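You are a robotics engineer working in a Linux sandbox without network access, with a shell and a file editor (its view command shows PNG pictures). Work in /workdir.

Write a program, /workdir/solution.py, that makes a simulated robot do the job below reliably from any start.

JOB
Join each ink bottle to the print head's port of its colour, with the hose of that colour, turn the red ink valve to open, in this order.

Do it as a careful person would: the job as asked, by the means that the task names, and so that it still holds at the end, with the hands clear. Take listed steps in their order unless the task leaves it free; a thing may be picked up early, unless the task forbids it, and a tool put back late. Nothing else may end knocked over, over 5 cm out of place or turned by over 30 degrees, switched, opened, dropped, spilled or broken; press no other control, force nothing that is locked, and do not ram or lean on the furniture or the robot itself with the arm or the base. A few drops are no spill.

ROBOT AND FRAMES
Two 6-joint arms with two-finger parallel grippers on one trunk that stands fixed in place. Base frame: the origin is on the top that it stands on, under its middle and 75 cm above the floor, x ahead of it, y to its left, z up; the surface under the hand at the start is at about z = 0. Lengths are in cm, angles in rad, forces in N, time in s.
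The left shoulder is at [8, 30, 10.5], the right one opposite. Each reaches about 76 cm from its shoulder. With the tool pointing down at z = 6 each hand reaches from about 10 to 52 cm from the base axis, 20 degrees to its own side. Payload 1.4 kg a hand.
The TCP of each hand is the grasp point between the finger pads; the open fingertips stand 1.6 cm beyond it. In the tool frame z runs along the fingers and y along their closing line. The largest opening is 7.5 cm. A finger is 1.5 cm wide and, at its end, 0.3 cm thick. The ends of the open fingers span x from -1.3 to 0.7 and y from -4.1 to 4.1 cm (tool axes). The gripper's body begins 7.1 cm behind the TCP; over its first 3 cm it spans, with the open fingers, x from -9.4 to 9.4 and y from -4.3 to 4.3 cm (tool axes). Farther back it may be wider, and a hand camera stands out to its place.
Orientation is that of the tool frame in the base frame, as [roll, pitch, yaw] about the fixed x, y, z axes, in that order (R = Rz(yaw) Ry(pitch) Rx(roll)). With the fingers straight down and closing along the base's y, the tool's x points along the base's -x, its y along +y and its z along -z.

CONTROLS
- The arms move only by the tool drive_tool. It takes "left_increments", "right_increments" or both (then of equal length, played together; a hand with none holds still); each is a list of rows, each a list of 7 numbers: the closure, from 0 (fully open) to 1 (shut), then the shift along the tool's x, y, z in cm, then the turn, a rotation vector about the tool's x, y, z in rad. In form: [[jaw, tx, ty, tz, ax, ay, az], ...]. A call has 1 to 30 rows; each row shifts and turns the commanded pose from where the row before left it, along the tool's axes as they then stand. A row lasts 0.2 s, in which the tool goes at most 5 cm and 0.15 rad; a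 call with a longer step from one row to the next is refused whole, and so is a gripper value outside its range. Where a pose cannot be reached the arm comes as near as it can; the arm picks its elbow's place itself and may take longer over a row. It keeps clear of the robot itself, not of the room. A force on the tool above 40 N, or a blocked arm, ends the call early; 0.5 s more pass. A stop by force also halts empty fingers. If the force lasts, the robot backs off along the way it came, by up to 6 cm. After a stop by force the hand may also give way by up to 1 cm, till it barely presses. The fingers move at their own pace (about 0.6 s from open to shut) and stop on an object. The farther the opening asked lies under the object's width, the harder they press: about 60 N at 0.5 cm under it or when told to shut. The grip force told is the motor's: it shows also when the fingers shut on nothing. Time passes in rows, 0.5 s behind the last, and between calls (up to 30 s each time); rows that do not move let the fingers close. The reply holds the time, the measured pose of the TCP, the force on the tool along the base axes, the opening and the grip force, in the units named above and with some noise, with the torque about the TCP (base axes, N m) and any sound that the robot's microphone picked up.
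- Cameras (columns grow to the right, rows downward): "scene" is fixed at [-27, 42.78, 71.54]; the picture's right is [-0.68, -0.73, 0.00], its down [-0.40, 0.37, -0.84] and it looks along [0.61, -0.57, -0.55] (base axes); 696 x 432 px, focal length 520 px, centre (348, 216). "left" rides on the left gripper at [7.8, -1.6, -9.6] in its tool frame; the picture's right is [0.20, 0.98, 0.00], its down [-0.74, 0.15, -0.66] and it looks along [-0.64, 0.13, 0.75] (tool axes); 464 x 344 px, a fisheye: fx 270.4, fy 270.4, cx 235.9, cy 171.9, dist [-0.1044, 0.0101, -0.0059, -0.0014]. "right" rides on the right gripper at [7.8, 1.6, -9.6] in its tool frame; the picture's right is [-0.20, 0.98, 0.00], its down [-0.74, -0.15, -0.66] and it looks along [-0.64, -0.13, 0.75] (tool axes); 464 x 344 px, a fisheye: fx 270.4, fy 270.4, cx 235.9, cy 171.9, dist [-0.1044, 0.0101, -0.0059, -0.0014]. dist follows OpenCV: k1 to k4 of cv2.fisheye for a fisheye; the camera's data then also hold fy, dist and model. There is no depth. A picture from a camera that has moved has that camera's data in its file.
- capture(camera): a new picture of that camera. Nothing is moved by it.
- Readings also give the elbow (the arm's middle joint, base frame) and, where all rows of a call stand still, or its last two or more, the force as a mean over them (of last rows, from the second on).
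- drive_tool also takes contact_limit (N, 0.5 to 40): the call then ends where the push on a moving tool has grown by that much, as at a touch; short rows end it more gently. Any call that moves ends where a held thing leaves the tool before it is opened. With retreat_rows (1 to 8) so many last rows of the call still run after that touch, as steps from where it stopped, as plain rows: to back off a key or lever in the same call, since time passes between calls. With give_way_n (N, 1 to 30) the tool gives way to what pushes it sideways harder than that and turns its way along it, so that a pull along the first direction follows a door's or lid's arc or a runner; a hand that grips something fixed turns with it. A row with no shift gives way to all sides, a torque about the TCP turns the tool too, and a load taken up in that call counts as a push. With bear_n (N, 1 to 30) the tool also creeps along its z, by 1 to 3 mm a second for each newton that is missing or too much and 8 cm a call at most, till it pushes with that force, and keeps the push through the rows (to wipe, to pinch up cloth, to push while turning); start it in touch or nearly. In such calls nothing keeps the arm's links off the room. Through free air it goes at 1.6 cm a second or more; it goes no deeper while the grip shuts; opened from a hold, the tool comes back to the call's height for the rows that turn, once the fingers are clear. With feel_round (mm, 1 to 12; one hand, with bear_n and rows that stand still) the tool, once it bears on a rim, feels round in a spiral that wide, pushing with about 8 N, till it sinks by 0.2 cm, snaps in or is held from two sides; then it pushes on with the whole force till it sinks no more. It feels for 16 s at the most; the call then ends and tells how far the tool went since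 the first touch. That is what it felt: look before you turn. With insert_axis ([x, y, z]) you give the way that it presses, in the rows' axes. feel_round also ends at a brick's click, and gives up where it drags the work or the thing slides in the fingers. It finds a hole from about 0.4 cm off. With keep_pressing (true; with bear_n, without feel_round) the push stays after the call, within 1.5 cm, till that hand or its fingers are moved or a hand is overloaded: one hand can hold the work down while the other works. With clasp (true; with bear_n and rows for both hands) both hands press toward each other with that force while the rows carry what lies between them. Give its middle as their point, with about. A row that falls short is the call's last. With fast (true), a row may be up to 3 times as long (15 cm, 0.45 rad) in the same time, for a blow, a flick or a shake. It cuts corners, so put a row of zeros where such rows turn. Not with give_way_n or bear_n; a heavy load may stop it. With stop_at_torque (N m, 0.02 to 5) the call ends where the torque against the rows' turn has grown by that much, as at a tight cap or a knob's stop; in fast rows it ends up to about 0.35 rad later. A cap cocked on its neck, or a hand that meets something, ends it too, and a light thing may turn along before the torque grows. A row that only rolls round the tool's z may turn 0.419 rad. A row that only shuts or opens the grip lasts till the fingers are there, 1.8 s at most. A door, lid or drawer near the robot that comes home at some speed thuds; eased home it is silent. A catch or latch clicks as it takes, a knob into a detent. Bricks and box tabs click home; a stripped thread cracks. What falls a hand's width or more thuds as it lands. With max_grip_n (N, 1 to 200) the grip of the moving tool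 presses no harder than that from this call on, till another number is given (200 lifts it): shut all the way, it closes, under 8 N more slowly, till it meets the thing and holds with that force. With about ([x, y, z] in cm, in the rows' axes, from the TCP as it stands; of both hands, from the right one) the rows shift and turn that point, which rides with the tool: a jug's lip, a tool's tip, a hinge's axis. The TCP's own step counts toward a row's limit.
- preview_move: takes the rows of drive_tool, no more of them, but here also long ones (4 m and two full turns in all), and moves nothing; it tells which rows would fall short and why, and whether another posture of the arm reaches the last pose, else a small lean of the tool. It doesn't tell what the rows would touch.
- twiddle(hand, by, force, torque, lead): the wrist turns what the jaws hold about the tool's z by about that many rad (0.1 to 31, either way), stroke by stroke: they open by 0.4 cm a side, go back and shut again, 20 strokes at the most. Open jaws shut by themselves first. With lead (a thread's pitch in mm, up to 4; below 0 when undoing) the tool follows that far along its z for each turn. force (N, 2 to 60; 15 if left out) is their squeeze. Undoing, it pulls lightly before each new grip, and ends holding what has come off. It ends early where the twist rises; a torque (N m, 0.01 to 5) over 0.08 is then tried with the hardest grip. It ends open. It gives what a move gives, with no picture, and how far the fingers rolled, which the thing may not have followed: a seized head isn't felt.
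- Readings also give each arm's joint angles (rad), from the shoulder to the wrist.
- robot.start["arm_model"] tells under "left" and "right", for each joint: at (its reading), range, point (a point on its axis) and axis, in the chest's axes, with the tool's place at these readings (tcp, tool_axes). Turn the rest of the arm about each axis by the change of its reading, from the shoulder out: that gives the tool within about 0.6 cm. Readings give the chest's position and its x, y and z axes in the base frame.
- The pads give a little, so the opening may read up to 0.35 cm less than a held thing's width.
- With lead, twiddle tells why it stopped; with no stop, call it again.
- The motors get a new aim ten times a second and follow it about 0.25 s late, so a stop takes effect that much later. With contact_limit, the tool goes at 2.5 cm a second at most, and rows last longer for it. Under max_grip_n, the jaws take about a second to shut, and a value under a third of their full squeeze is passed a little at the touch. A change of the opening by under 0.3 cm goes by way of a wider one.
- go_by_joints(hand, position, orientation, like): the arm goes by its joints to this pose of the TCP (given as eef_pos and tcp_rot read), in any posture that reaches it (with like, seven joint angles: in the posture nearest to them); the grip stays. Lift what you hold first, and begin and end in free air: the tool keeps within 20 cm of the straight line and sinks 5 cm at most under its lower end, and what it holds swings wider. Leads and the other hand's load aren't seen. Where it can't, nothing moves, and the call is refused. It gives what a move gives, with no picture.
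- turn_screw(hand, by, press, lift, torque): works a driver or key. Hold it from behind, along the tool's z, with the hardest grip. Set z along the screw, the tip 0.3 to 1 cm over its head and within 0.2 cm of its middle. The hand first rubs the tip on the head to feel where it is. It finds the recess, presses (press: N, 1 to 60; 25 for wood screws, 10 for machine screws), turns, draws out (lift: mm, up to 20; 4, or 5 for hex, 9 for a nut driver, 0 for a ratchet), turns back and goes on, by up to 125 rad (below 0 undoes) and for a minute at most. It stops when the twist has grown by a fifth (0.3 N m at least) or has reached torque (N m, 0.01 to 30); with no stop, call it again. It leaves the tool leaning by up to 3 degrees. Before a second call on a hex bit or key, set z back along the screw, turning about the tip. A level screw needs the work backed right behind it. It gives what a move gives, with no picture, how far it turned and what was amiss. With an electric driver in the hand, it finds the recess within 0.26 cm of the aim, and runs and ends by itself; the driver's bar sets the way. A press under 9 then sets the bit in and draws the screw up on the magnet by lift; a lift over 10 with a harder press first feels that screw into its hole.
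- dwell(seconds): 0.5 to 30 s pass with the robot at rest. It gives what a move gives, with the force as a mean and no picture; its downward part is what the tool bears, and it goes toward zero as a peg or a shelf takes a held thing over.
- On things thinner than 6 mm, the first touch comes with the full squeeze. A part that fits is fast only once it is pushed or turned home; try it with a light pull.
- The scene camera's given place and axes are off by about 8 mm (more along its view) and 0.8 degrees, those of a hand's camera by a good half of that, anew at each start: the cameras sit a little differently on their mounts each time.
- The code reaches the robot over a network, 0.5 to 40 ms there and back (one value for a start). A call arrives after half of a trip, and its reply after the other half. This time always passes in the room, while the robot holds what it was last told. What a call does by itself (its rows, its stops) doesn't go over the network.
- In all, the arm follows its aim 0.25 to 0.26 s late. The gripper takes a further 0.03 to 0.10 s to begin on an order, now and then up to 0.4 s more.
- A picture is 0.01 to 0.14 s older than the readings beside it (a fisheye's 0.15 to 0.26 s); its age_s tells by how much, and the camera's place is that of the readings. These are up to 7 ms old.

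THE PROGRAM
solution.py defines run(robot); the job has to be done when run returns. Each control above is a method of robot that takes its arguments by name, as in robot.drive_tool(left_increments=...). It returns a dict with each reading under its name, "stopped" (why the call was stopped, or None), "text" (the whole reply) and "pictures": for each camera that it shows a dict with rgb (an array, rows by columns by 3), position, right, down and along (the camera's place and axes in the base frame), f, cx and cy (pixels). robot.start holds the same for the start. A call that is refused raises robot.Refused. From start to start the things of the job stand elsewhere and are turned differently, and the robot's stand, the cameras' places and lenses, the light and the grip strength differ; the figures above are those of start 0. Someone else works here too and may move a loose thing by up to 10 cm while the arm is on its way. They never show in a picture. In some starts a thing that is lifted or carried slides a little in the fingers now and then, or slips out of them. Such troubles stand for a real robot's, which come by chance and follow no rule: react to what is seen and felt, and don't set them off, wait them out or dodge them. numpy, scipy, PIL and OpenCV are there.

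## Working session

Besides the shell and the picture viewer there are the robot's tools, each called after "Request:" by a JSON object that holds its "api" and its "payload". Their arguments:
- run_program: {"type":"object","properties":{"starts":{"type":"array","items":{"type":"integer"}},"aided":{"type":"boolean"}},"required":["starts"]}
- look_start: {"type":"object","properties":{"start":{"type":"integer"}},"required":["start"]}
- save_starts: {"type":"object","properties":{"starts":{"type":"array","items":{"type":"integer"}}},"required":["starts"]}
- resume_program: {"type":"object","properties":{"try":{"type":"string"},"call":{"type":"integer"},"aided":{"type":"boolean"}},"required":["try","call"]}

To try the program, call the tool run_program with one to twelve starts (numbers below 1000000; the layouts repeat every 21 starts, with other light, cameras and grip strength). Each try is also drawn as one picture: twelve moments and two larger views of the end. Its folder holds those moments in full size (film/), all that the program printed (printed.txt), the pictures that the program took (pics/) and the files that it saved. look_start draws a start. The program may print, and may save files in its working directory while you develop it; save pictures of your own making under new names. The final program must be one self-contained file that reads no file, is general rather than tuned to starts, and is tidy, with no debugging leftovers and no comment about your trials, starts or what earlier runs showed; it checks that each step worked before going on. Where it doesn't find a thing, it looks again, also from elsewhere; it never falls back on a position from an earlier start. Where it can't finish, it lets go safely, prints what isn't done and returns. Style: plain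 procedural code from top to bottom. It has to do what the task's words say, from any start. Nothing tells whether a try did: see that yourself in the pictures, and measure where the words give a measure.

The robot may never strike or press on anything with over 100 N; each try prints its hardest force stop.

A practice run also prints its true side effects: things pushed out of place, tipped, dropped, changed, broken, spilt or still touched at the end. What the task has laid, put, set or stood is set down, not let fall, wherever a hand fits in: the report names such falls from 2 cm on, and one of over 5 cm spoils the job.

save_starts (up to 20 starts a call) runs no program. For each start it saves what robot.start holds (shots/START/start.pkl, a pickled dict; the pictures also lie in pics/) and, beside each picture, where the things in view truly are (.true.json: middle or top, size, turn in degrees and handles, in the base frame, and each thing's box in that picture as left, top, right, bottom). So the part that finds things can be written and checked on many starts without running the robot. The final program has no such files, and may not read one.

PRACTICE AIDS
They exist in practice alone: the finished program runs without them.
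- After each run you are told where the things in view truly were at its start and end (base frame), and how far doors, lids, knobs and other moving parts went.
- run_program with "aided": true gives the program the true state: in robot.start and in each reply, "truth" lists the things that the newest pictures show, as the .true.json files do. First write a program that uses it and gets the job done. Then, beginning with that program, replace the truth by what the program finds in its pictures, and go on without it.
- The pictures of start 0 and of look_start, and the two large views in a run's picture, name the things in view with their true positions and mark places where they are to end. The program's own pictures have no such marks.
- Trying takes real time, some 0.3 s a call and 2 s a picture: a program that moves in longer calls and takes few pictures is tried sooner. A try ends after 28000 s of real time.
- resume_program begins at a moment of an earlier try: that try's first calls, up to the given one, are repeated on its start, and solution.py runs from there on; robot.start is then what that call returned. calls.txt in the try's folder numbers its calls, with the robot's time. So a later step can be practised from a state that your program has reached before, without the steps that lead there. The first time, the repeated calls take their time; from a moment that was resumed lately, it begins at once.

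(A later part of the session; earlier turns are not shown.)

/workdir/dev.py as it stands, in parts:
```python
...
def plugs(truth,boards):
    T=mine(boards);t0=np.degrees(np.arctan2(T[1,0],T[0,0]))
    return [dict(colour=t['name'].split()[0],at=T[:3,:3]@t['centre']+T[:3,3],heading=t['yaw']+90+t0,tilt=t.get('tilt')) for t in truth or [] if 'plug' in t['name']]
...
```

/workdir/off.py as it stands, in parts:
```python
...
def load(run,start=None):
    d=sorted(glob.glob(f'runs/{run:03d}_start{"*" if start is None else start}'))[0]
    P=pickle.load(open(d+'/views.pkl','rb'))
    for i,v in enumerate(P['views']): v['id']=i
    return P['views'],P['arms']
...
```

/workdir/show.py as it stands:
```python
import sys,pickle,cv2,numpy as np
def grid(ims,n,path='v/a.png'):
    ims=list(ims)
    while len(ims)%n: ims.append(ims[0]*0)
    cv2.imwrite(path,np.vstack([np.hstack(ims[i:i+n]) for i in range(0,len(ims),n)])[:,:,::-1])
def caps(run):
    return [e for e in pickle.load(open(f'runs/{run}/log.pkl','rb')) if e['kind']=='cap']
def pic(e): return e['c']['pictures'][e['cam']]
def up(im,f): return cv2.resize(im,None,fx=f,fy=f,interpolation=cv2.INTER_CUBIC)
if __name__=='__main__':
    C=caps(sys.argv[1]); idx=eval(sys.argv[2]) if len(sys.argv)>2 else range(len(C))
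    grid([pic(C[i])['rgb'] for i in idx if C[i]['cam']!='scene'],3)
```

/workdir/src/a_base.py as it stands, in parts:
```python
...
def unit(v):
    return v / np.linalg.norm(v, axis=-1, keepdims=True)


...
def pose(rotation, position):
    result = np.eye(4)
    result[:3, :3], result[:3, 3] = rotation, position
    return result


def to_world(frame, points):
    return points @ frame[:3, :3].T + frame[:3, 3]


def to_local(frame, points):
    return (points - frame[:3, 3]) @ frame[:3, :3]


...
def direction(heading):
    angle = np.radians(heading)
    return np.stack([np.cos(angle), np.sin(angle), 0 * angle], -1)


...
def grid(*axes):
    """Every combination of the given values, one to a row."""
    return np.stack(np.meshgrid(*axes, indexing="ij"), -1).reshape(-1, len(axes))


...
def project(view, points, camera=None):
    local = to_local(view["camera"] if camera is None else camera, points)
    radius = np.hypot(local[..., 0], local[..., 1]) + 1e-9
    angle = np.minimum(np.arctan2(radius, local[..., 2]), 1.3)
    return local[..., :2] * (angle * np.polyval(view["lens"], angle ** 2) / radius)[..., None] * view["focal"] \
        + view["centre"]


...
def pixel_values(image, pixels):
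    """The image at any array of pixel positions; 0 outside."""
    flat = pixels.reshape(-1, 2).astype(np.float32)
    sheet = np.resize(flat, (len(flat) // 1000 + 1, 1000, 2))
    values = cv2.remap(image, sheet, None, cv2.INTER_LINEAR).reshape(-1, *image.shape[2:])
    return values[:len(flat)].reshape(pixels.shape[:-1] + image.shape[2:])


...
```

```bash
cd /workdir && cat dev.py off.py mk.sh summ.py; ls runs | tail -30
```

```text
import pickle,time,numpy as np,copy
np.set_printoptions(precision=2,suppress=True,linewidth=220)
VIEWS=[];S=dict(n=0,truth=None,t=0)
class Wrap:
    def __init__(s,r): s.r=r;s.start=r.start;s.Refused=r.Refused
    def __getattr__(s,k):
        f=getattr(s.r,k)
        def g(**kw):
            S['n']+=1;r=f(**kw)
            if k=='capture': S['truth']=r.get('truth')
            if 'time_s' in r: S['t']=r['time_s']
            ex=[l for l in r['text'].split('\n') if not l.startswith(('time_s','left_','right_','chest','taken','stops so')) and 'joints allow' not in l]
            if ex and k!='preview_move' and ex!=['heard: snap']: log('reply',ex)
            return r
        return g
def log(*a):
    with open('dev.txt','a') as f: print('[c%d v%d %ds]'%(S['n'],len(VIEWS)-1,S['t']),*a,file=f)
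def go(G,robot,run):
    look=G['look'];G['LOG']=log;G['DEV']=S
    def look2(arm):
        v=look(arm);v['id']=len(VIEWS);v['truth']=S['truth']
        VIEWS.append(dict({k:x for k,x in v.items() if k not in('maps',)},rgb=v['rgb'].astype(np.uint8),call=S['n'],hand=arm['hand'],errors=arm['errors'].copy(),boards=copy.deepcopy(S.get('boards')),boxes=list(arm['boxes']),state=copy.deepcopy({k:arm[k] for k in('aim','lead','way','opening')})))
        S[arm['hand']]=arm
        return v
    G['look']=look2
    def note(view,**kw): VIEWS[view['id']].update(copy.deepcopy(kw))
    G['NOTE']=note;G['TRUTH']=lambda *a:truth_held(G,*a)
    G['print']=lambda *a:(print(*a),log('PRINT',*a))
    t=time.time();c=time.process_time()
    try: run(Wrap(robot))
    finally:
        log('real',round(time.time()-t),'cpu',round(time.process_time()-c))
        pickle.dump(dict(views=VIEWS,arms={h:{k:v for k,v in S[h].items() if k not in('robot','tip_sightings','ring_sightings')} for h in('left','right') if h in S}),open('views.pkl','wb'))
def mine(boards):
    """4x4: true frame -> calibrated frame"""
    a,b=boards['rack']['place'][:2],boards['print head']['place'][:2]
    t=np.arctan2(*(a-b)[::-1])-np.pi/2;T=np.eye(4);T[:2,:2]=[[np.cos(t),-np.sin(t)],[np.sin(t),np.cos(t)]]
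    T[:2,3]=(a+b)/2-T[:2,:2]@[45,-23.5];return T
def plugs(truth,boards):
    T=mine(boards);t0=np.degrees(np.arctan2(T[1,0],T[0,0]))
    return [dict(colour=t['name'].split()[0],at=T[:3,:3]@t['centre']+T[:3,3],heading=t['yaw']+90+t0,tilt=t.get('tilt')) for t in truth or [] if 'plug' in t['name']]
def truth_held(G,arm,held,view):
    tool=view['tool'];c=G['to_world'](tool,held['middle']);a=tool[:3,:3]@held['axis']
    P=[p for p in plugs(view['truth'],S['boards']) if np.linalg.norm(p['at']-c)<3 and p['colour']==held['colour']]
    VIEWS[view['id']]['held']=copy.deepcopy({k:held[k] for k in('colour','middle','axis')})
    if P: log('  truth-mine',P[0]['at']+.1*a-c,'tilt',P[0]['tilt'],'mine %.1f'%np.degrees(np.arcsin(a[2])),'dh %.1f'%((P[0]['heading']-G['heading_of'](a)+90)%180-90))
def restore(G,robot,path,i):
    v=pickle.load(open('/workdir/runs/%s/views.pkl'%path,'rb'))['views'][i]
    arm=G['make_arm'](robot,v['hand']);arm.update(v['state'],errors=v['errors'],boxes=v['boxes']);S['boards']=v['boards']
    return arm,v
import pickle,glob,cv2,numpy as np,core
from core import *
from show import grid as G,up
np.set_printoptions(precision=2,suppress=True,linewidth=200)
def load(run,start=None):
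    d=sorted(glob.glob(f'runs/{run:03d}_start{"*" if start is None else start}'))[0]
    P=pickle.load(open(d+'/views.pkl','rb'))
    for i,v in enumerate(P['views']): v['id']=i
    return P['views'],P['arms']
def full(v):
    v=dict(v);v['rgb']=v['rgb'].astype(np.float32);v['maps']=core.colour_maps(v['rgb']);return v
def cmap(v):
    m=v['maps'];col=dict(pink=(255,0,200),red=(255,0,0),blue=(0,120,255),yellow=(255,255,0),black=(0,150,0),grey=(220,220,220))
    return np.clip(sum(m[k][...,None]*np.array(c) for k,c in col.items()),0,255).astype(np.uint8)
def recal(r,s,ids):
    V,A=load(r,s);arm=A['right'];arm['tip_sightings']=[];arm['ring_sightings']=[];B=V[-1]['boards']
    if len(arm['errors'])==14: arm['errors']=np.insert(arm['errors'],8,[0,0])
    F=lambda v:placed(arm,full(v),arm['errors'])
    sight_fingertips(arm,[F(v) for v in V[:4]]);sight_fingertips(arm,[F(v) for v in V[4:8]])
    for v in map(F,V[:22]):
        for n,b in B.items():
            rr=find_rings(v,port_points(b['place'],b['pitch']),.45)
            if len(rr)>1: arm['ring_sightings'].append((v,n,rr))
    calibrate(arm,B)
    calibrate(arm,B,plug_tracks(arm,[F(V[i]) for i in ids]))
    return V,arm,B
#!/bin/bash
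# dev build: keeps lines ending in "#D"; "final" strips them
cd /workdir
cat src/*.py > core.py
if [ "$1" = final ]; then grep -v '#D$' core.py > solution.py; else cat core.py devtail.py > solution.py; fi
python3 lint.py solution.py $1
import sys,glob,re
for f in sorted(glob.glob('runs/%03d_start%s/dev.txt'%(int(sys.argv[1]),sys.argv[2] if len(sys.argv)>2 else '*'))):
    print(f);o=''
    for l in open(f):
        h,r=l.strip().split('] ',1);r=re.sub(r' +',' ',r).replace('0.','.')
        if r.startswith('close look'): print(o);w=r.split();o=h.split()[1]+' '+w[2][:3]+' '+re.search(r'crowd \S+',r)[0][6:]+' s'+w[-1]
        elif r.startswith('shut'): o+=' '+r[5:]
        elif 'truth-mine' in r and prev!='pushed': o+=' T'+re.search(r'\[.*\]',r)[0]+re.search(r'tilt (\d+)',r)[1]
        elif r.startswith('pushed'): o+=' SNAP' if 'SNAP' in r else ' MISS'
        elif 'TROUBLE' in r: o+=' '+r
        prev=r.split()[0]
    print(o)
006_start0
006_start1
006_start4
006_start6
007_start0
008_start0
009_start0
010_start0
011_start0
012_start1
013_start0
013_start1
013_start4
013_start6
014_start0
014_start10
014_start13
014_start3
014_start6
014_start7
015_start10
015_start13
015_start3
015_start7
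016_start1
016_start4
017_start1
017_start2
017_start4
017_start5
```

View /workdir/start0/pics/000_scene.png

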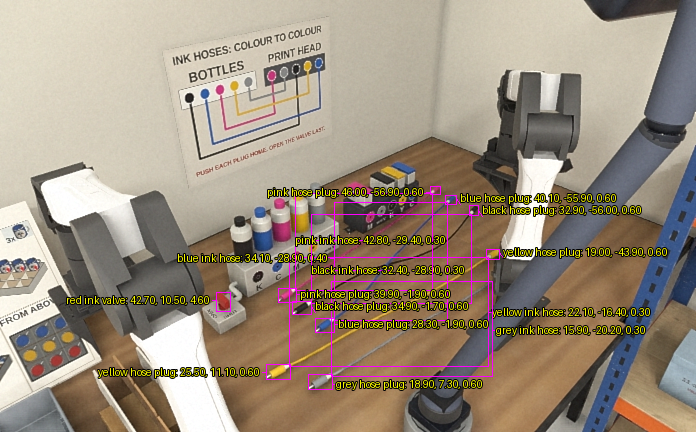

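```bash
cd /workdir && cat show.py devtail.py evalp.py; python3 summ.py 17; ls runs/017_start1 runs/017_start1/film
```

```text
import sys,pickle,cv2,numpy as np
def grid(ims,n,path='v/a.png'):
    ims=list(ims)
    while len(ims)%n: ims.append(ims[0]*0)
    cv2.imwrite(path,np.vstack([np.hstack(ims[i:i+n]) for i in range(0,len(ims),n)])[:,:,::-1])
def caps(run):
    return [e for e in pickle.load(open(f'runs/{run}/log.pkl','rb')) if e['kind']=='cap']
def pic(e): return e['c']['pictures'][e['cam']]
def up(im,f): return cv2.resize(im,None,fx=f,fy=f,interpolation=cv2.INTER_CUBIC)
if __name__=='__main__':
    C=caps(sys.argv[1]); idx=eval(sys.argv[2]) if len(sys.argv)>2 else range(len(C))
    grid([pic(C[i])['rgb'] for i in idx if C[i]['cam']!='scene'],3)


# ================= development wrapper (not part of the final program)
_run = run
def run(robot):
    import sys; sys.path.insert(0, '/workdir')
    import dev
    dev.go(globals(), robot, _run)
from off import *
import dev,time,sys,os
R=[];F=[];M=[]
def ev(run,s,first=22):
    V,A=load(run,s)
    for v in V[first:]:
        if v['opening']<2: continue
        v=full(v);T=dev.plugs(v['truth'],v['boards']);P=[p for p in find_plugs(v,v['boxes']) if p['at'][0]>4 and p['at'][1]<21];sh=open_mask(v,v['boxes'])
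        for p in P:
            t=min(T,key=lambda t:np.linalg.norm(t['at']-p['at']),default=None)
            if t is None or np.linalg.norm((t['at']-p['at'])[:2])>1.2 or t['colour']!=p['colour']: F.append((s,v['id'],p));continue
            t['hit']=1;d=p['at']-t['at'];R.append(dict(p,s=s,id=v['id'],da=d@direction(p['heading']),dl=d@direction(p['heading']+90),dh=(p['heading']-t['heading']+90)%180-90,d=d))
        for t in T:
            o=t['at']+grid([-2.5,0,2.5],[-.3,.3])@direction(t['heading']+np.array([0,90]))
            if 'hit' not in t and t['at'][2]<2 and sample(v,sh,o).min()>.9 and np.linalg.norm(t['at']-v['camera'][:3,3])<1.7*v['camera'][2,3]: M.append((s,v['id'],t['colour'],t['at']))
if __name__=='__main__':
    for s in (3,7,10,13): ev(15,s)
    for c in COLOURS:
        r=[x for x in R if x['colour']==c];print(c,len(r),*['%s %s'%(k,np.percentile([x[k] for x in r],[0,50,100])) for k in('score','body','collar','hose','light','da','dl','dh')])
    for s,i,p in F: print('FALSE',s,i,p['colour'],p['at'],*['%s %.2f'%(k,p[k]) for k in('score','body','collar','hose','flanks','light')])
    print('MISS',M)
runs/017_start1/dev.txt

v25 pin .00 s0 [-.31 -.18 .02] 1.12 T[-.09 .1 .02]90 T[-.18 -.01 .01]92 T[-.22 .01 .02]91 SNAP
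v35 bla .00 s0 [-.33 -.1 .06] 1.12 T[-.06 -.06 -.02]89 T[ .05 -. -.01]90 T[ .06 -.01 .05]90 SNAP
v45 blu .00 s0 [-.26 -.04 .16] 1.16 T[-.08 .14 -.08]89 T[-.28 -.02 .1 ]91 T[-.21 .02 .09]90 SNAP
v55 gre .00 s0 [-.34 -.08 .09] 1.16 T[-.07 .08 -.01]90 T[-.02 -.09 .1 ]91 T[-.11 -. .08]91 SNAP
v65 yel .00 s0 [-.27 -.13 .21] 1.16 T[-.06 .15 .02]90 T[-.28 .03 .16]91 T[-.24 .01 .18]90 SNAP
v75 gre .00 s0 [-.26 .09 .18] 1.16 T[-.13 -.04 -.08]89 T[-.06 -.01 .11]91 T[ . -.04 .09]90 SNAP
v85 blu .02 s0 [-.16 .05 .14] 1.16 T[-.03 .04 -.02]90 T[ .07 -.08 .03]91 T[ .02 -.06 .11]91 SNAP
v95 yel .00 s0 [-.21 .05 .22] 1.12 T[ .01 -.21 .01]89 T[-.22 -.09 .22]90 T[-.27 -.03 .13]90 SNAP
v105 pin .00 s0 [-.12 -.06 .14] 1.16 T[ . -.13 -.08]89 T[-.2 -.05 -. ]91 T[-.2 -.08 .11]91 SNAP
runs/017_start2/dev.txt

v25 pin .00 s0 [-.33 -.34 .14] 1.14 T[-.27 .2 .03]92 T[-.39 -.07 .01]94 T[-.38 .03 .11]93 SNAP
v35 bla .00 s0 [-.25 -.54 .2 ] 1.15 T[-.27 .29 -.12]90 T[-.38 .01 .06]91 T[-.29 .02 .16]91 SNAP
v45 yel .00 s0 [-.1 -.02 .31] 1.14 T[-.26 .38 .05]90 T[-.53 .1 .19]92 T[-.37 .03 .37]92 MISS T[-.49 -.01 .1 ]92 T[-.42 .01 .26]92 MISS
v57 yel .00 s0 [-.26 -.11 .11] 1.15 T[-.26 .07 -.12]89 T[-.18 .08 .01]89 T[-.24 .09 .09]89 SNAP
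v67 gre .00 s0 [-.27 -.66 .49] 1.15 T[-.02 .57 -.06]89 T[-.8 .07 .31]91 T[-.76 .03 .33]90 MISS T[-.74 .08 .2 ]91 T[-.72 -.01 .37]91 MISS
v79 gre .02 s0 [.57 .02 .55] 1.15 T[ .4 -.17 -.05]85 T[ .3 -. -.1]88 T[.42 .06 .14]88 SNAP
v89 blu .00 s0 [-.19 -.65 .56] 1.15 T[-.04 .99 -.05]92 T[-1.16 -.01 .61]93 T[-1.08 .08 .71]93 MISS T[-1.1 .07 .55]94 T[-1.07 .03 .71]93 MISS
v101 gre .00 s0 [-.39 .65 .54] 1.15 T[-.07 -.55 .14]91 T[-.59 .05 .39]94 T[-.53 .02 .5 ]94 MISS T[-.52 -.04 .4 ]94 T[-.56 -.04 .51]93 MISS
v113 gre .00 s0 [-.43 -.44 .16] 1.15 T[-.12 -.06 -.09]90 T[-.14 -.11 -.1 ]91 T[-.13 -.03 .02]91 SNAP
v123 bla .00 s0 [-.19 .56 .59] 1.15 T[ .1 -.63 -.06]88 T[-.4 -.13 .32]91 T[-.35 -.11 .44]91 MISS T[-.47 -.11 .18]91 T[-.45 -.07 .36]91 MISS
v135 bla .00 s0 [-.14 .17 .33] 1.15 T[-. -.02 .02]89 T[ . -.15 .07]91 T[ .1 -.09 .14]91 SNAP
v145 pin .00 s0 [.02 .18 .65] 1.14 T[-.07 -.23 -.02]89 T[-.32 -.14 .49]92 T[-.26 -.11 .52]92 MISS T[-.32 -.1 .37]92 T[-.24 -.07 .6 ]93 MISS
v157 pin .00 s0 [-.41 .18 .25] 1.14 T[-.33 .05 .07]86 T[-.33 -.05 .03]87 T[-.25 -.09 .22]87 SNAP
v167 yel .39 s0 [.23 .2 .68] 1.15 T[-.04 -.78 -.03]89 T[-.75 -.05 .49]92 T[-.74 .02 .6 ]92 MISS T[-.81 -.06 .35]92 T[-.71 -.08 .5 ]92 MISS
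runs/017_start4/dev.txt

v25 pin .00 s0 [-.32 -.25 .1 ] 1.14 T[-.18 .2 .01]90 T[-.2 -.02 -.01]92 T[-.25 . .01]92 SNAP
v35 blu .00 s0 [-.13 .13 .29] 1.12 T[-.17 -.1 .06]90 T[.03 .07 .26]93 T[.09 .06 .31]93 SNAP
v45 bla .00 s0 [-.31 -.41 .25] 1.16 T[-.07 .16 -.07]89 T[-.2 .02 .09]91 T[-.21 . .12]91 SNAP
v55 gre .00 s0 [-.18 -.42 .4 ] 1.16 T[-.07 .31 -.06]90 T[-.29 .04 .26]93 T[-.25 .1 .42]92 MISS T[-.29 .02 .25]92 T[-.3 .06 .33]92 MISS
v67 gre .28 s0 [-.34 -.14 .15] 1.16 T[-.59 .32 .14]79 T[-.67 -.23 .2 ]80 T[-.56 . .31]78 MISS T[-.61 .02 .2 ]80 T[-.54 .03 .29]78 MISS
v79 gre .12 s0 [-.39 -.08 .09] 1.12 T[-.3 .1 .1]80 T[-.25 -.01 .1 ]81 T[-.32 -.02 .12]79 MISS T[-.35 .01 . ]81 T[-.26 -.01 .2 ]79 MISS
v91 gre .01 s0 [ .48 -.12 .28] 1.16 T[-.04 -.06 -.04]88 T[-.12 -.02 -.02]91 T[-.03 .05 -.01]90 SNAP
v101 blu .01 s0 [-.63 .34 .14] 1.16 T[-.07 .07 -.09]89 T[ . -. -.08]91 T[ .11 -.02 -. ]91 SNAP
v111 bla .00 s0 [-.65 .4 .32] 1.16 T[-.11 -.06 -.17]90 T[-.19 . -.02]91 T[-.14 -.05 .11]91 SNAP
v121 pin .00 s-10 [-.56 .42 .68] 1.16 T[-.56 -.66 -. ]91 T[-.89 . .19]93 T[-.82 .03 .32]94 MISS T[-.91 -.06 .19]94 T[-.78 .02 .33]94 MISS
v133 pin .02 s0 [-.31 -.07 .22] 1.16 T[-.52 .11 .41]85 T[-.47 .04 .44]85 T[-.46 -.02 .49]85 MISS T[-.59 -.04 .38]85 T[-.56 -.01 .44]85 MISS
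v145 pin .06 s0 [-.28 -.02 .16] 1.18 T[-.85 .08 .46]84 T[-.84 -.03 .53]85 T[-.83 -.04 .6 ]85 MISS T[-.88 .02 .46]85 T[-.87 .02 .56]85 MISS
v157 pin .08 s0 [-.32 -.11 .2 ] 1.18 T[-1.12 .18 .48]84 T[-1.04 .04 .63]85 T[-1.01 .02 .74]85 MISS T[-1.02 .03 .61]85 T[-.97 -.01 .69]84 MISS
v169 pin .04 s0 [-.46 -.03 .12] 1.16 T[-.89 .12 .26]84 T[-.85 . .33]84 T[-.8 -.03 .42]84 MISS T[-.85 -.02 .4 ]84 T[-.82 .01 .39]83 MISS
runs/017_start5/dev.txt

v25 pin .00 s10 [-.28 -.07 .26] 1.13 T[-.1 -.01 .07]89 T[ .05 .04 -.04]91 T[ .08 .04 -.04]90 SNAP
v35 bla .00 s0 [-.26 -.19 .15] 1.16 T[-.24 -.11 .11]90 T[.23 .05 .1 ]91 T[.26 .01 .08]92 SNAP
v45 blu .01 s0 [-.27 .04 .3 ] 1.16 T[-.05 .07 .14]91 T[-.04 .1 .17]91 T[.01 .09 .27]92 SNAP
v55 yel .00 s0 [-.27 .01 .23] 1.16 T[-.13 .13 .03]90 T[-.13 .1 .13]91 T[-.05 -. .12]90 SNAP
v65 gre .00 s0 [-.2 -.35 .3 ] 1.16 T[-. .33 -.03]90 T[-.22 .03 .04]90 T[-.19 .06 .15]90 SNAP
v75 bla .00 s-10 [-.22 .19 .4 ] 1.16 T[ .04 -.24 -.09]90 T[-.08 -.05 -.09]91 T[-.14 -.04 -.05]91 SNAP
v85 pin .00 s0 [-.18 .28 .37] 1.16 T[ .21 -.44 -.09]90 T[-.31 -.01 .16]92 T[-.31 .01 .14]92 SNAP
v95 gre .00 s0 [-.18 .31 .44] 1.13 T[ .31 -.41 -.1 ]91 T[-.43 .07 .28]91 T[-.41 .02 .33]92 MISS T[-.42 .04 .27]92 T[-.42 -.03 .26]92 MISS
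v107 gre .00 s0 [-.37 .01 .22] 1.13 T[-.01 -.05 -.01]89 T[-.1 .01 .09]90 T[.1 .03 .21]90 SNAP
v117 yel .40 s0 [ .58 -.3 .47] 1.16 T[ .12 -.25 -.03]87 T[-.33 -.03 .17]90 T[-.24 -.01 .14]90 MISS T[-.3 .09 .15]90 T[-.31 -.01 .13]89 MISS
v129 yel .25 s0 [-.16 .23 .18] 1.16 T[-.07 .01 .02]86 T[-.1 .08 -. ]88 T[-.01 .04 -.03]87 MISS T[-.07 .04 .01]89 T[-.03 .06 -.02]88 MISS TROUBLE a plug was not where it had been seen
runs/017_start1:
calls.txt
dev.txt
film
film.png
pics
printed.txt
solution.py
views.pkl

runs/017_start1/film:
00_0s.png
01_25s.png
02_48s.png
03_78s.png
04_103s.png
05_127s.png
06_162s.png
07_197s.png
08_250s.png
09_319s.png
10_378s.png
11_444s.png
```

```bash
cd /workdir && cat > t1.py <<'E'
from off import *
ims=[]
for s,ids in((1,[28,38,48,58,68]),(2,[92,70]),(4,[70,160,172]),(5,[120,132])):
    V,A=load(17,s)
    for i in ids:
        v=V[i];print(s,i,v.get('held'))
        ims.append(up(v['rgb'][130:330,136:336],2))
G(ims,4)
E
python3 t1.py
```

```text
1 28 {'colour': 'pink', 'middle': array([-0.32,  0.  ,  1.28]), 'axis': array([-0.8, -0. ,  0.6])}
1 38 {'colour': 'black', 'middle': array([-0.31,  0.  ,  1.32]), 'axis': array([-0.8 , -0.  ,  0.59])}
1 48 {'colour': 'blue', 'middle': array([-0.2 ,  0.  ,  1.36]), 'axis': array([-0.8 , -0.  ,  0.59])}
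1 58 {'colour': 'grey', 'middle': array([-0.31,  0.  ,  1.35]), 'axis': array([-0.81, -0.  ,  0.59])}
1 68 {'colour': 'yellow', 'middle': array([-0.19,  0.  ,  1.4 ]), 'axis': array([-0.81, -0.  ,  0.59])}
2 92 {'colour': 'blue', 'middle': array([0.08, 0.  , 1.62]), 'axis': array([-0.81, -0.  ,  0.59])}
2 70 {'colour': 'grey', 'middle': array([-0.03,  0.  ,  1.62]), 'axis': array([-0.8 , -0.  ,  0.59])}
4 70 {'colour': 'grey', 'middle': array([-0.27,  0.  ,  1.4 ]), 'axis': array([-0.81, -0.  ,  0.59])}
4 160 {'colour': 'pink', 'middle': array([-0.23,  0.  ,  1.43]), 'axis': array([-0.8 ,  0.  ,  0.59])}
4 172 {'colour': 'pink', 'middle': array([-0.38,  0.  ,  1.45]), 'axis': array([-0.81,  0.  ,  0.59])}
5 120 {'colour': 'yellow', 'middle': array([0.64, 0.  , 1.09]), 'axis': array([-0.78, -0.  ,  0.62])}
5 132 {'colour': 'yellow', 'middle': array([-0.11, -0.  ,  1.32]), 'axis': array([-0.8, -0. ,  0.6])}
```

View /workdir/v/a.png

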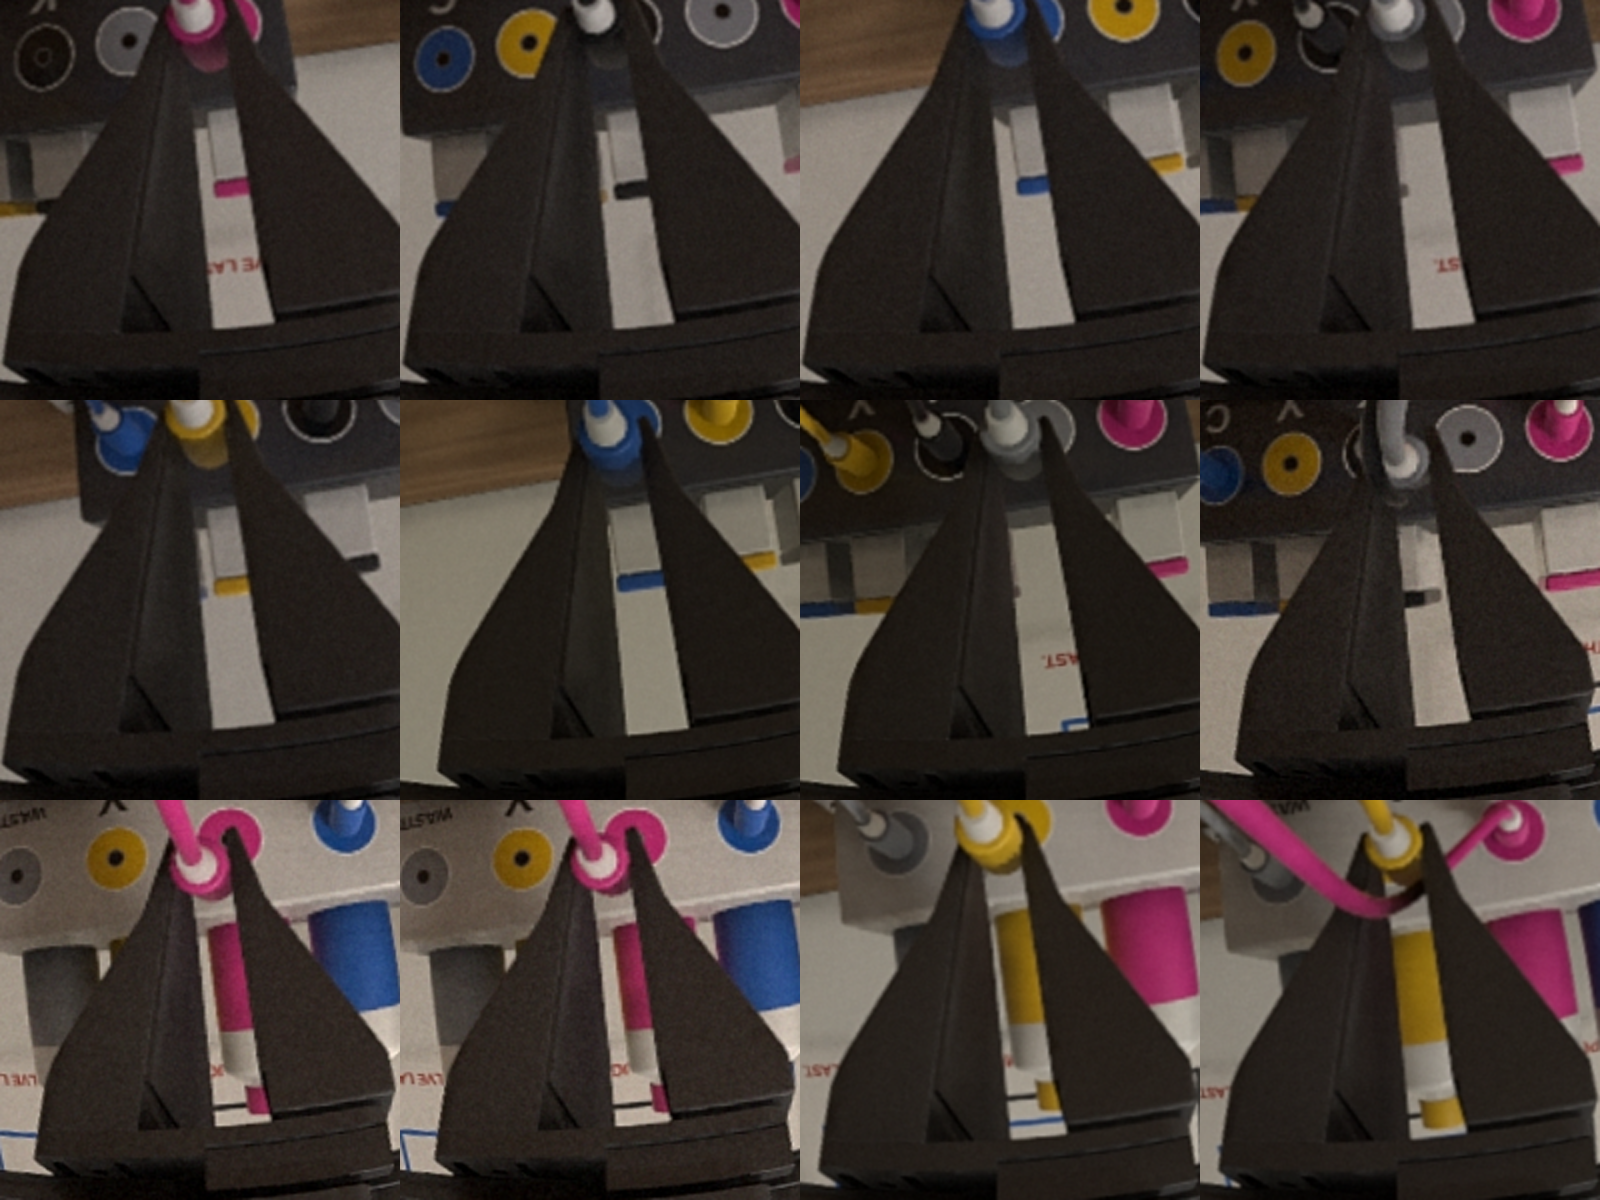

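```bash
cd /workdir && cat > t1.py <<'E'
from off import *
ims=[]
for s,ids in((1,[25,35,45,55,65]),(4,[25,35,45,55,67]),(5,[75,95,117]),(2,[123,101])):
    V,A=load(17,s)
    for i in ids:
      for k in (2,4):
        v=V[i+k];im=v['rgb'][85:185,196:276].astype(float)
        ims.append(up((255*(im/255)**.7).astype(np.uint8),3))
G(ims,6)
E
python3 t1.py
```

```text
(no output)
```

View /workdir/v/a.png

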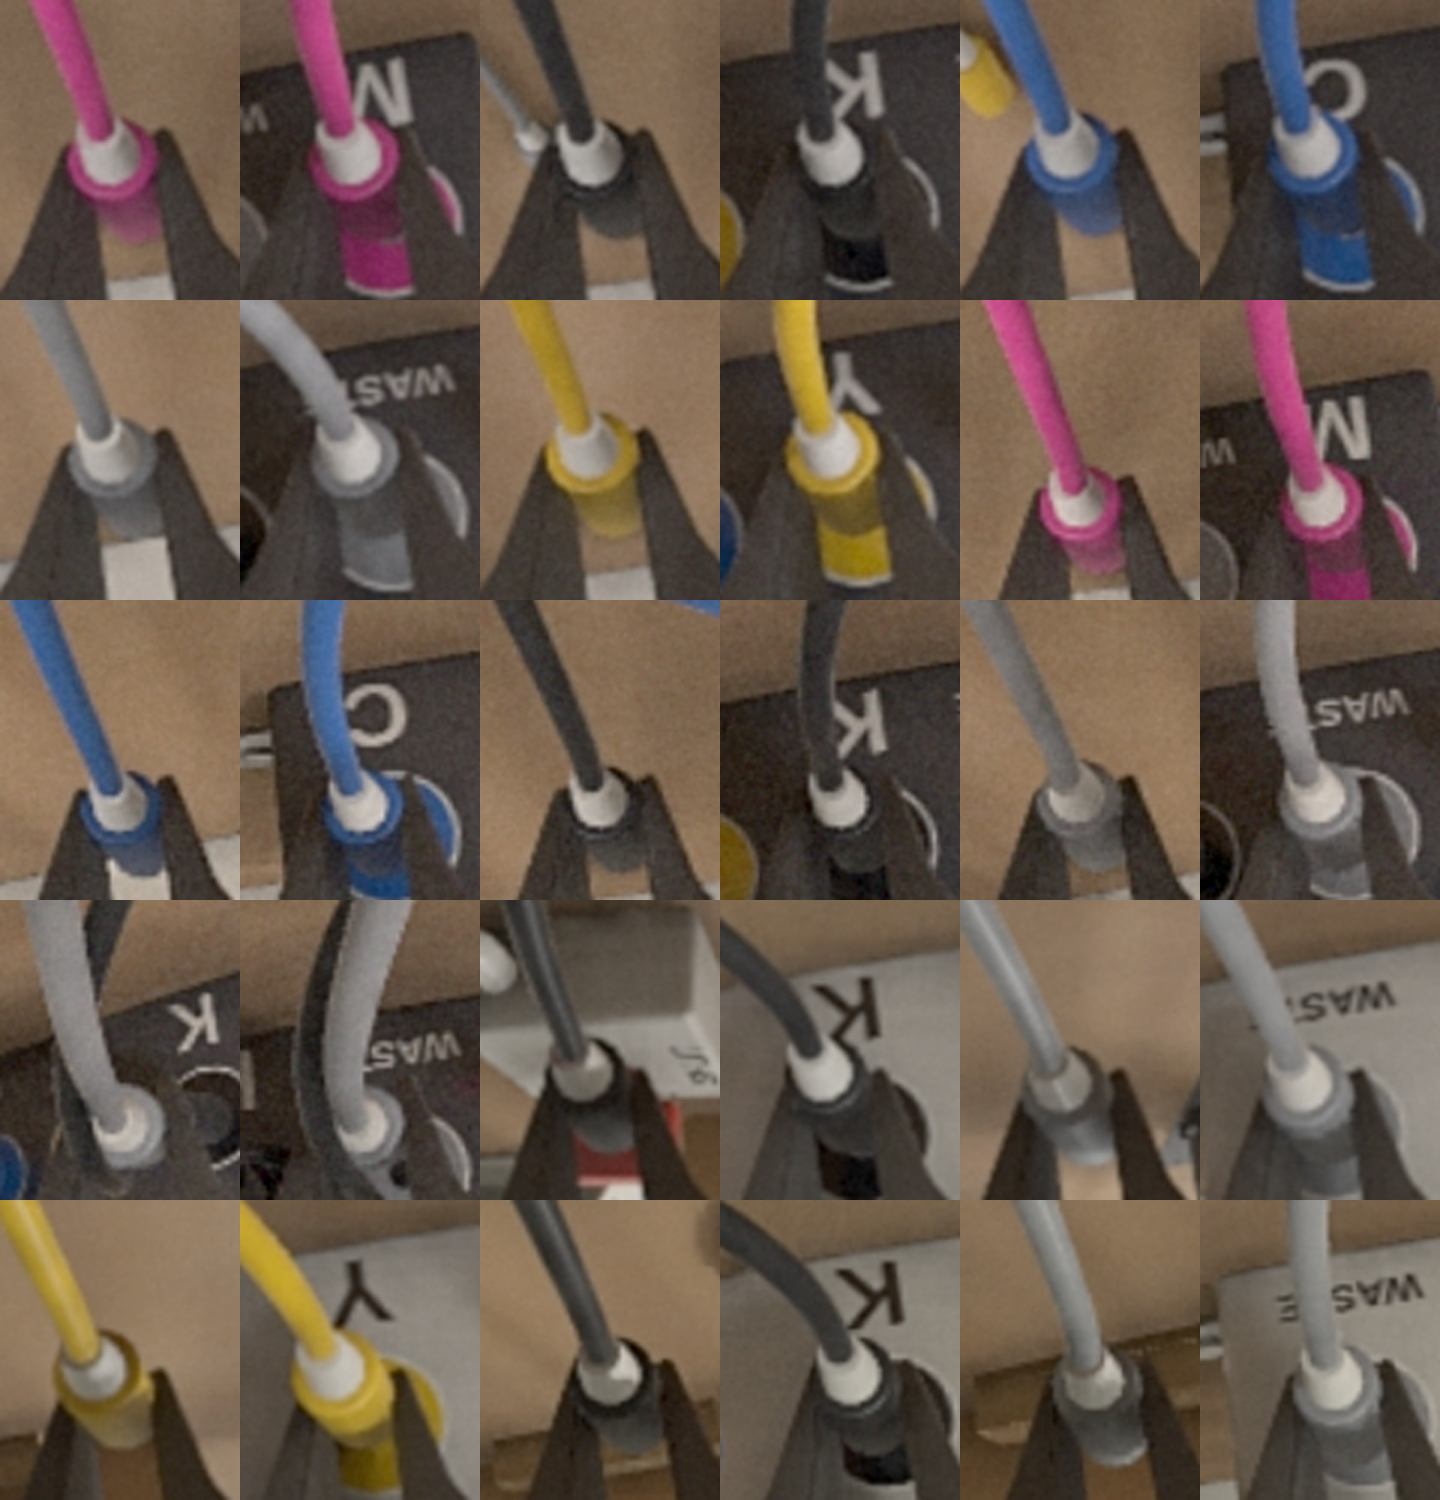

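```bash
cd /workdir && cat > fit0.py <<'E'
from off import *
def plug_frame(held):
    side=unit(np.cross([-1,0,-1.],held['axis'])*1) if False else None
    a=held['axis'];up_=unit(np.cross(a,[0,1,0]));
    return pose(np.c_[a,np.cross(up_,a),up_],held['middle'])
# along, radius, angles from the top, sign (1: whiter inside), weight
def arcs():
    A=[(-1.3,P['rc'],np.linspace(-100,100,15),1,1.0),(-1.7,P['rc']-.04,[-100,100],1,1.5),(-2.05,P['rc']-.08,[-100,100],1,1.5),
       (P['ah'],0.25,np.linspace(-70,70,7),-1,P['wh']),(P['ar'],0.65,np.linspace(-130,130,20),0,P['wr']),(P['af'],0.65,np.linspace(-40,40,9),0,P['wf'])]
    return np.array([(a,r,t,s,w) for a,r,T,s,w in A for t in T]).T
P=dict(rc=.47,ah=-2.4,ar=-1.2,af=1.2,wh=1,wr=.8,wf=1.5,sd=.4,sy=.08,pw=.5)
def fit(view,frame):
    along,radius,angle,sign,weight=arcs()
    spokes=direction(angle)[:,::-1]
    rim=np.c_[along+1.3,0*along,0*along]+radius[:,None]*spokes
    camera=np.linalg.inv(view['tool'])@view['camera']
    image=np.sqrt(cv2.GaussianBlur(view['rgb'],(0,0),0.6))
    base=to_world(frame,np.array([-1.3,0,0]));sight=unit(base-camera[:3,3])
    across=unit(np.cross(frame[:3,2],sight));ways=np.array([sight,across,np.cross(sight,across)])
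    best=np.zeros(5)
    def frames(trials):
        R=frame[:3,:3]@Rotation.from_euler('YZ',trials[:,3:],degrees=True).as_matrix()
        return R,base+trials[:,:3]@ways
    def score(trials,gap):
        R,t=frames(trials)
        pts=np.einsum('nij,kmj->nkmi',R,np.array([rim-gap*spokes,rim+gap*spokes]))+t[:,None,None]
        val=pixel_values(image,project(view,pts,camera));d=val[:,0]-val[:,1]
        e=np.where(sign!=0,np.maximum(sign*d.sum(-1),0)/1.7,np.linalg.norm(d,axis=-1))
        mid=t+1.3*R[:,:,0]
        return ((e+.1)**P['pw'])@weight-.5*(trials[:,0]/P['sd'])**2-.5*np.minimum((mid[:,1]/P['sy'])**2,16),e
    T=grid([0],np.arange(-.4,.41,.08),np.arange(-1,1.01,.08),np.arange(-16,17,4),[-6,0,6])
    best=T[score(T,.08)[0].argmax()]
    for f in (1,1,1,1,.5,.5,.5,.25,.25,.12):
        T=best+grid(*[[-1,0,1]]*5)*[.25,.04,.04,2,2]*f
        s,e=score(T,.04+.02*f);best=T[s.argmax()]
    R,t=frames(best[None]);F=pose(R[0],t[0]+1.3*R[0][:,0])
    return F,s.max()/weight.sum(),project(view,rim@R[0].T+t[0],camera)
import dev
def data():
    D=[]
    for s in (1,2,4,5):
        V,A=load(17,s);L=open(f'runs/017_start{s}/dev.txt').read().split('\n')
        for i,l in enumerate(L):
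            if 'truth-mine' in l and 'pushed' not in L[i-1]:
                v=V[int(l.split()[1][1:])];kind='lift' if 'shut' in L[i-1] else 'pre' if 'run-up' in L[i-1] else 'carry'
                v=dict(v,rgb=v['rgb'].astype(np.float32),s=s,kind=kind);D.append(v)
    return D
def ev(D,show=False):
    R=[];ims=[]
    for v in D:
        F,sc,px=fit(v,plug_frame(v['held']));W=v['tool']@F
        t=min([p for p in dev.plugs(v['truth'],v['boards']) if p['colour']==v['held']['colour']],key=lambda p:np.linalg.norm(p['at']-W[:3,3]))
        d=to_local(W,t['at']+.1*W[:3,0]);p=np.degrees(np.arcsin(W[2,0]));dp=t['tilt']-90-p+{1:.23,2:1.2,4:.88,5:.16}[v['s']]*W[0,0]*-1
        R.append(np.r_[d,dp,d[2]+2.2*np.radians(dp),np.degrees(F[1,0]),F[1,3],sc,v['kind']=='lift'])
        if show:
            print(v['s'],v['id'],v['kind'],v['held']['colour'],R[-1],t['tilt'])
    R=np.array(R);r=R[R[:,-1]==0];print('mean',r.mean(0),'sd',r.std(0),'mad',1.48*np.median(abs(r-np.median(r,0)),0)[:5]);return R
if __name__=='__main__':
    D=data();R=ev(D)
    ims=[]
    for v,r in list(zip(D,R))[1:150:6][:24]:
        F,sc,px=fit(v,plug_frame(v['held']));im=up((255*(v['rgb'][105:185,200:270]/255)**.7).astype(np.uint8),3.5)
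        for p in px: cv2.circle(im,((p-[200,105]+.5)*3.5).astype(int).tolist(),1,(0,255,0),-1)
        ims.append(im);print(v['s'],v['id'],v['kind'],r)
    G(ims,6)
E
time python3 fit0.py
```

```text
mean [-0.26  0.04 -0.01  0.16 -0.   -1.48 -0.05  1.67  0.  ] sd [0.24 0.07 0.23 7.75 0.51 2.26 0.07 0.14 0.  ] mad [0.19 0.06 0.12 1.14 0.14]
1 28 carry [-0.21 -0.   -0.03 -1.   -0.07 -1.24 -0.02  1.75  0.  ]
1 48 carry [-0.21  0.01 -0.01 -1.03 -0.05 -0.74 -0.04  1.71  0.  ]
1 68 carry [-0.14  0.03 -0.1  -0.74 -0.13 -1.   -0.01  1.68  0.  ]
1 88 carry [-0.14 -0.03 -0.03 -0.53 -0.05  0.   -0.05  1.79  0.  ]
1 108 carry [-0.14 -0.   -0.05 -0.68 -0.08 -0.74 -0.05  1.65  0.  ]
2 38 carry [-0.64  0.11  0.36 14.76  0.93 -4.99 -0.17  1.76  0.  ]
2 52 pre [-0.16 -0.   -0.04 -0.53 -0.07 -1.    0.01  1.67  0.  ]
2 71 pre [ -0.64  -0.03  -0.43 -16.84  -1.07   1.74   0.09   1.6    0.  ]
2 91 lift [-0.57 -0.1  -0.59 -2.02 -0.67 -0.26 -0.02  1.59  1.  ]
2 104 carry [-0.51  0.05 -0.07 -0.86 -0.11 -0.76  0.    1.69  0.  ]
2 117 pre [-0.35 -0.02  0.02 -1.34 -0.03 -0.76 -0.02  1.5   0.  ]
2 137 lift [-0.48  0.12  0.23 14.97  0.8  -4.99 -0.18  1.83  1.  ]
2 151 carry [-0.36 -0.06 -0.19 -1.78 -0.26 -0.76 -0.05  1.77  0.  ]
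2 170 carry [-0.39 -0.   -0.1  -0.45 -0.12 -0.74 -0.05  1.62  0.  ]
4 29 pre [-0.16  0.01 -0.04 -1.09 -0.08 -1.   -0.01  1.68  0.  ]
4 49 pre [-0.52  0.16  0.5  14.87  1.07 -5.73 -0.22  1.86  0.  ]
4 69 lift [-0.47  0.09 -0.17 -1.19 -0.22 -1.74 -0.02  1.71  1.  ]
4 82 carry [-0.14  0.08  0.05  6.97  0.32 -6.49 -0.12  1.7   0.  ]
4 95 pre [-0.08  0.1   0.13  6.87  0.39 -3.74 -0.05  1.61  0.  ]
4 115 pre [-0.44  0.    0.04 -2.63 -0.07 -0.76 -0.06  1.98  0.  ]
4 135 lift [-0.26  0.05 -0.06  6.47  0.19 -6.23 -0.08  1.74  1.  ]
4 148 carry [-0.1   0.01 -0.11 -0.64 -0.13 -0.76 -0.04  1.86  0.  ]
4 161 pre [-0.69  0.21  0.33  7.31  0.61 -4.99 -0.27  1.55  0.  ]
4 175 carry [-0.07  0.01 -0.11 -0.68 -0.13 -1.   -0.04  1.88  0.  ]
real	0m31.512s
user	0m30.317s
sys	0m1.808s
```

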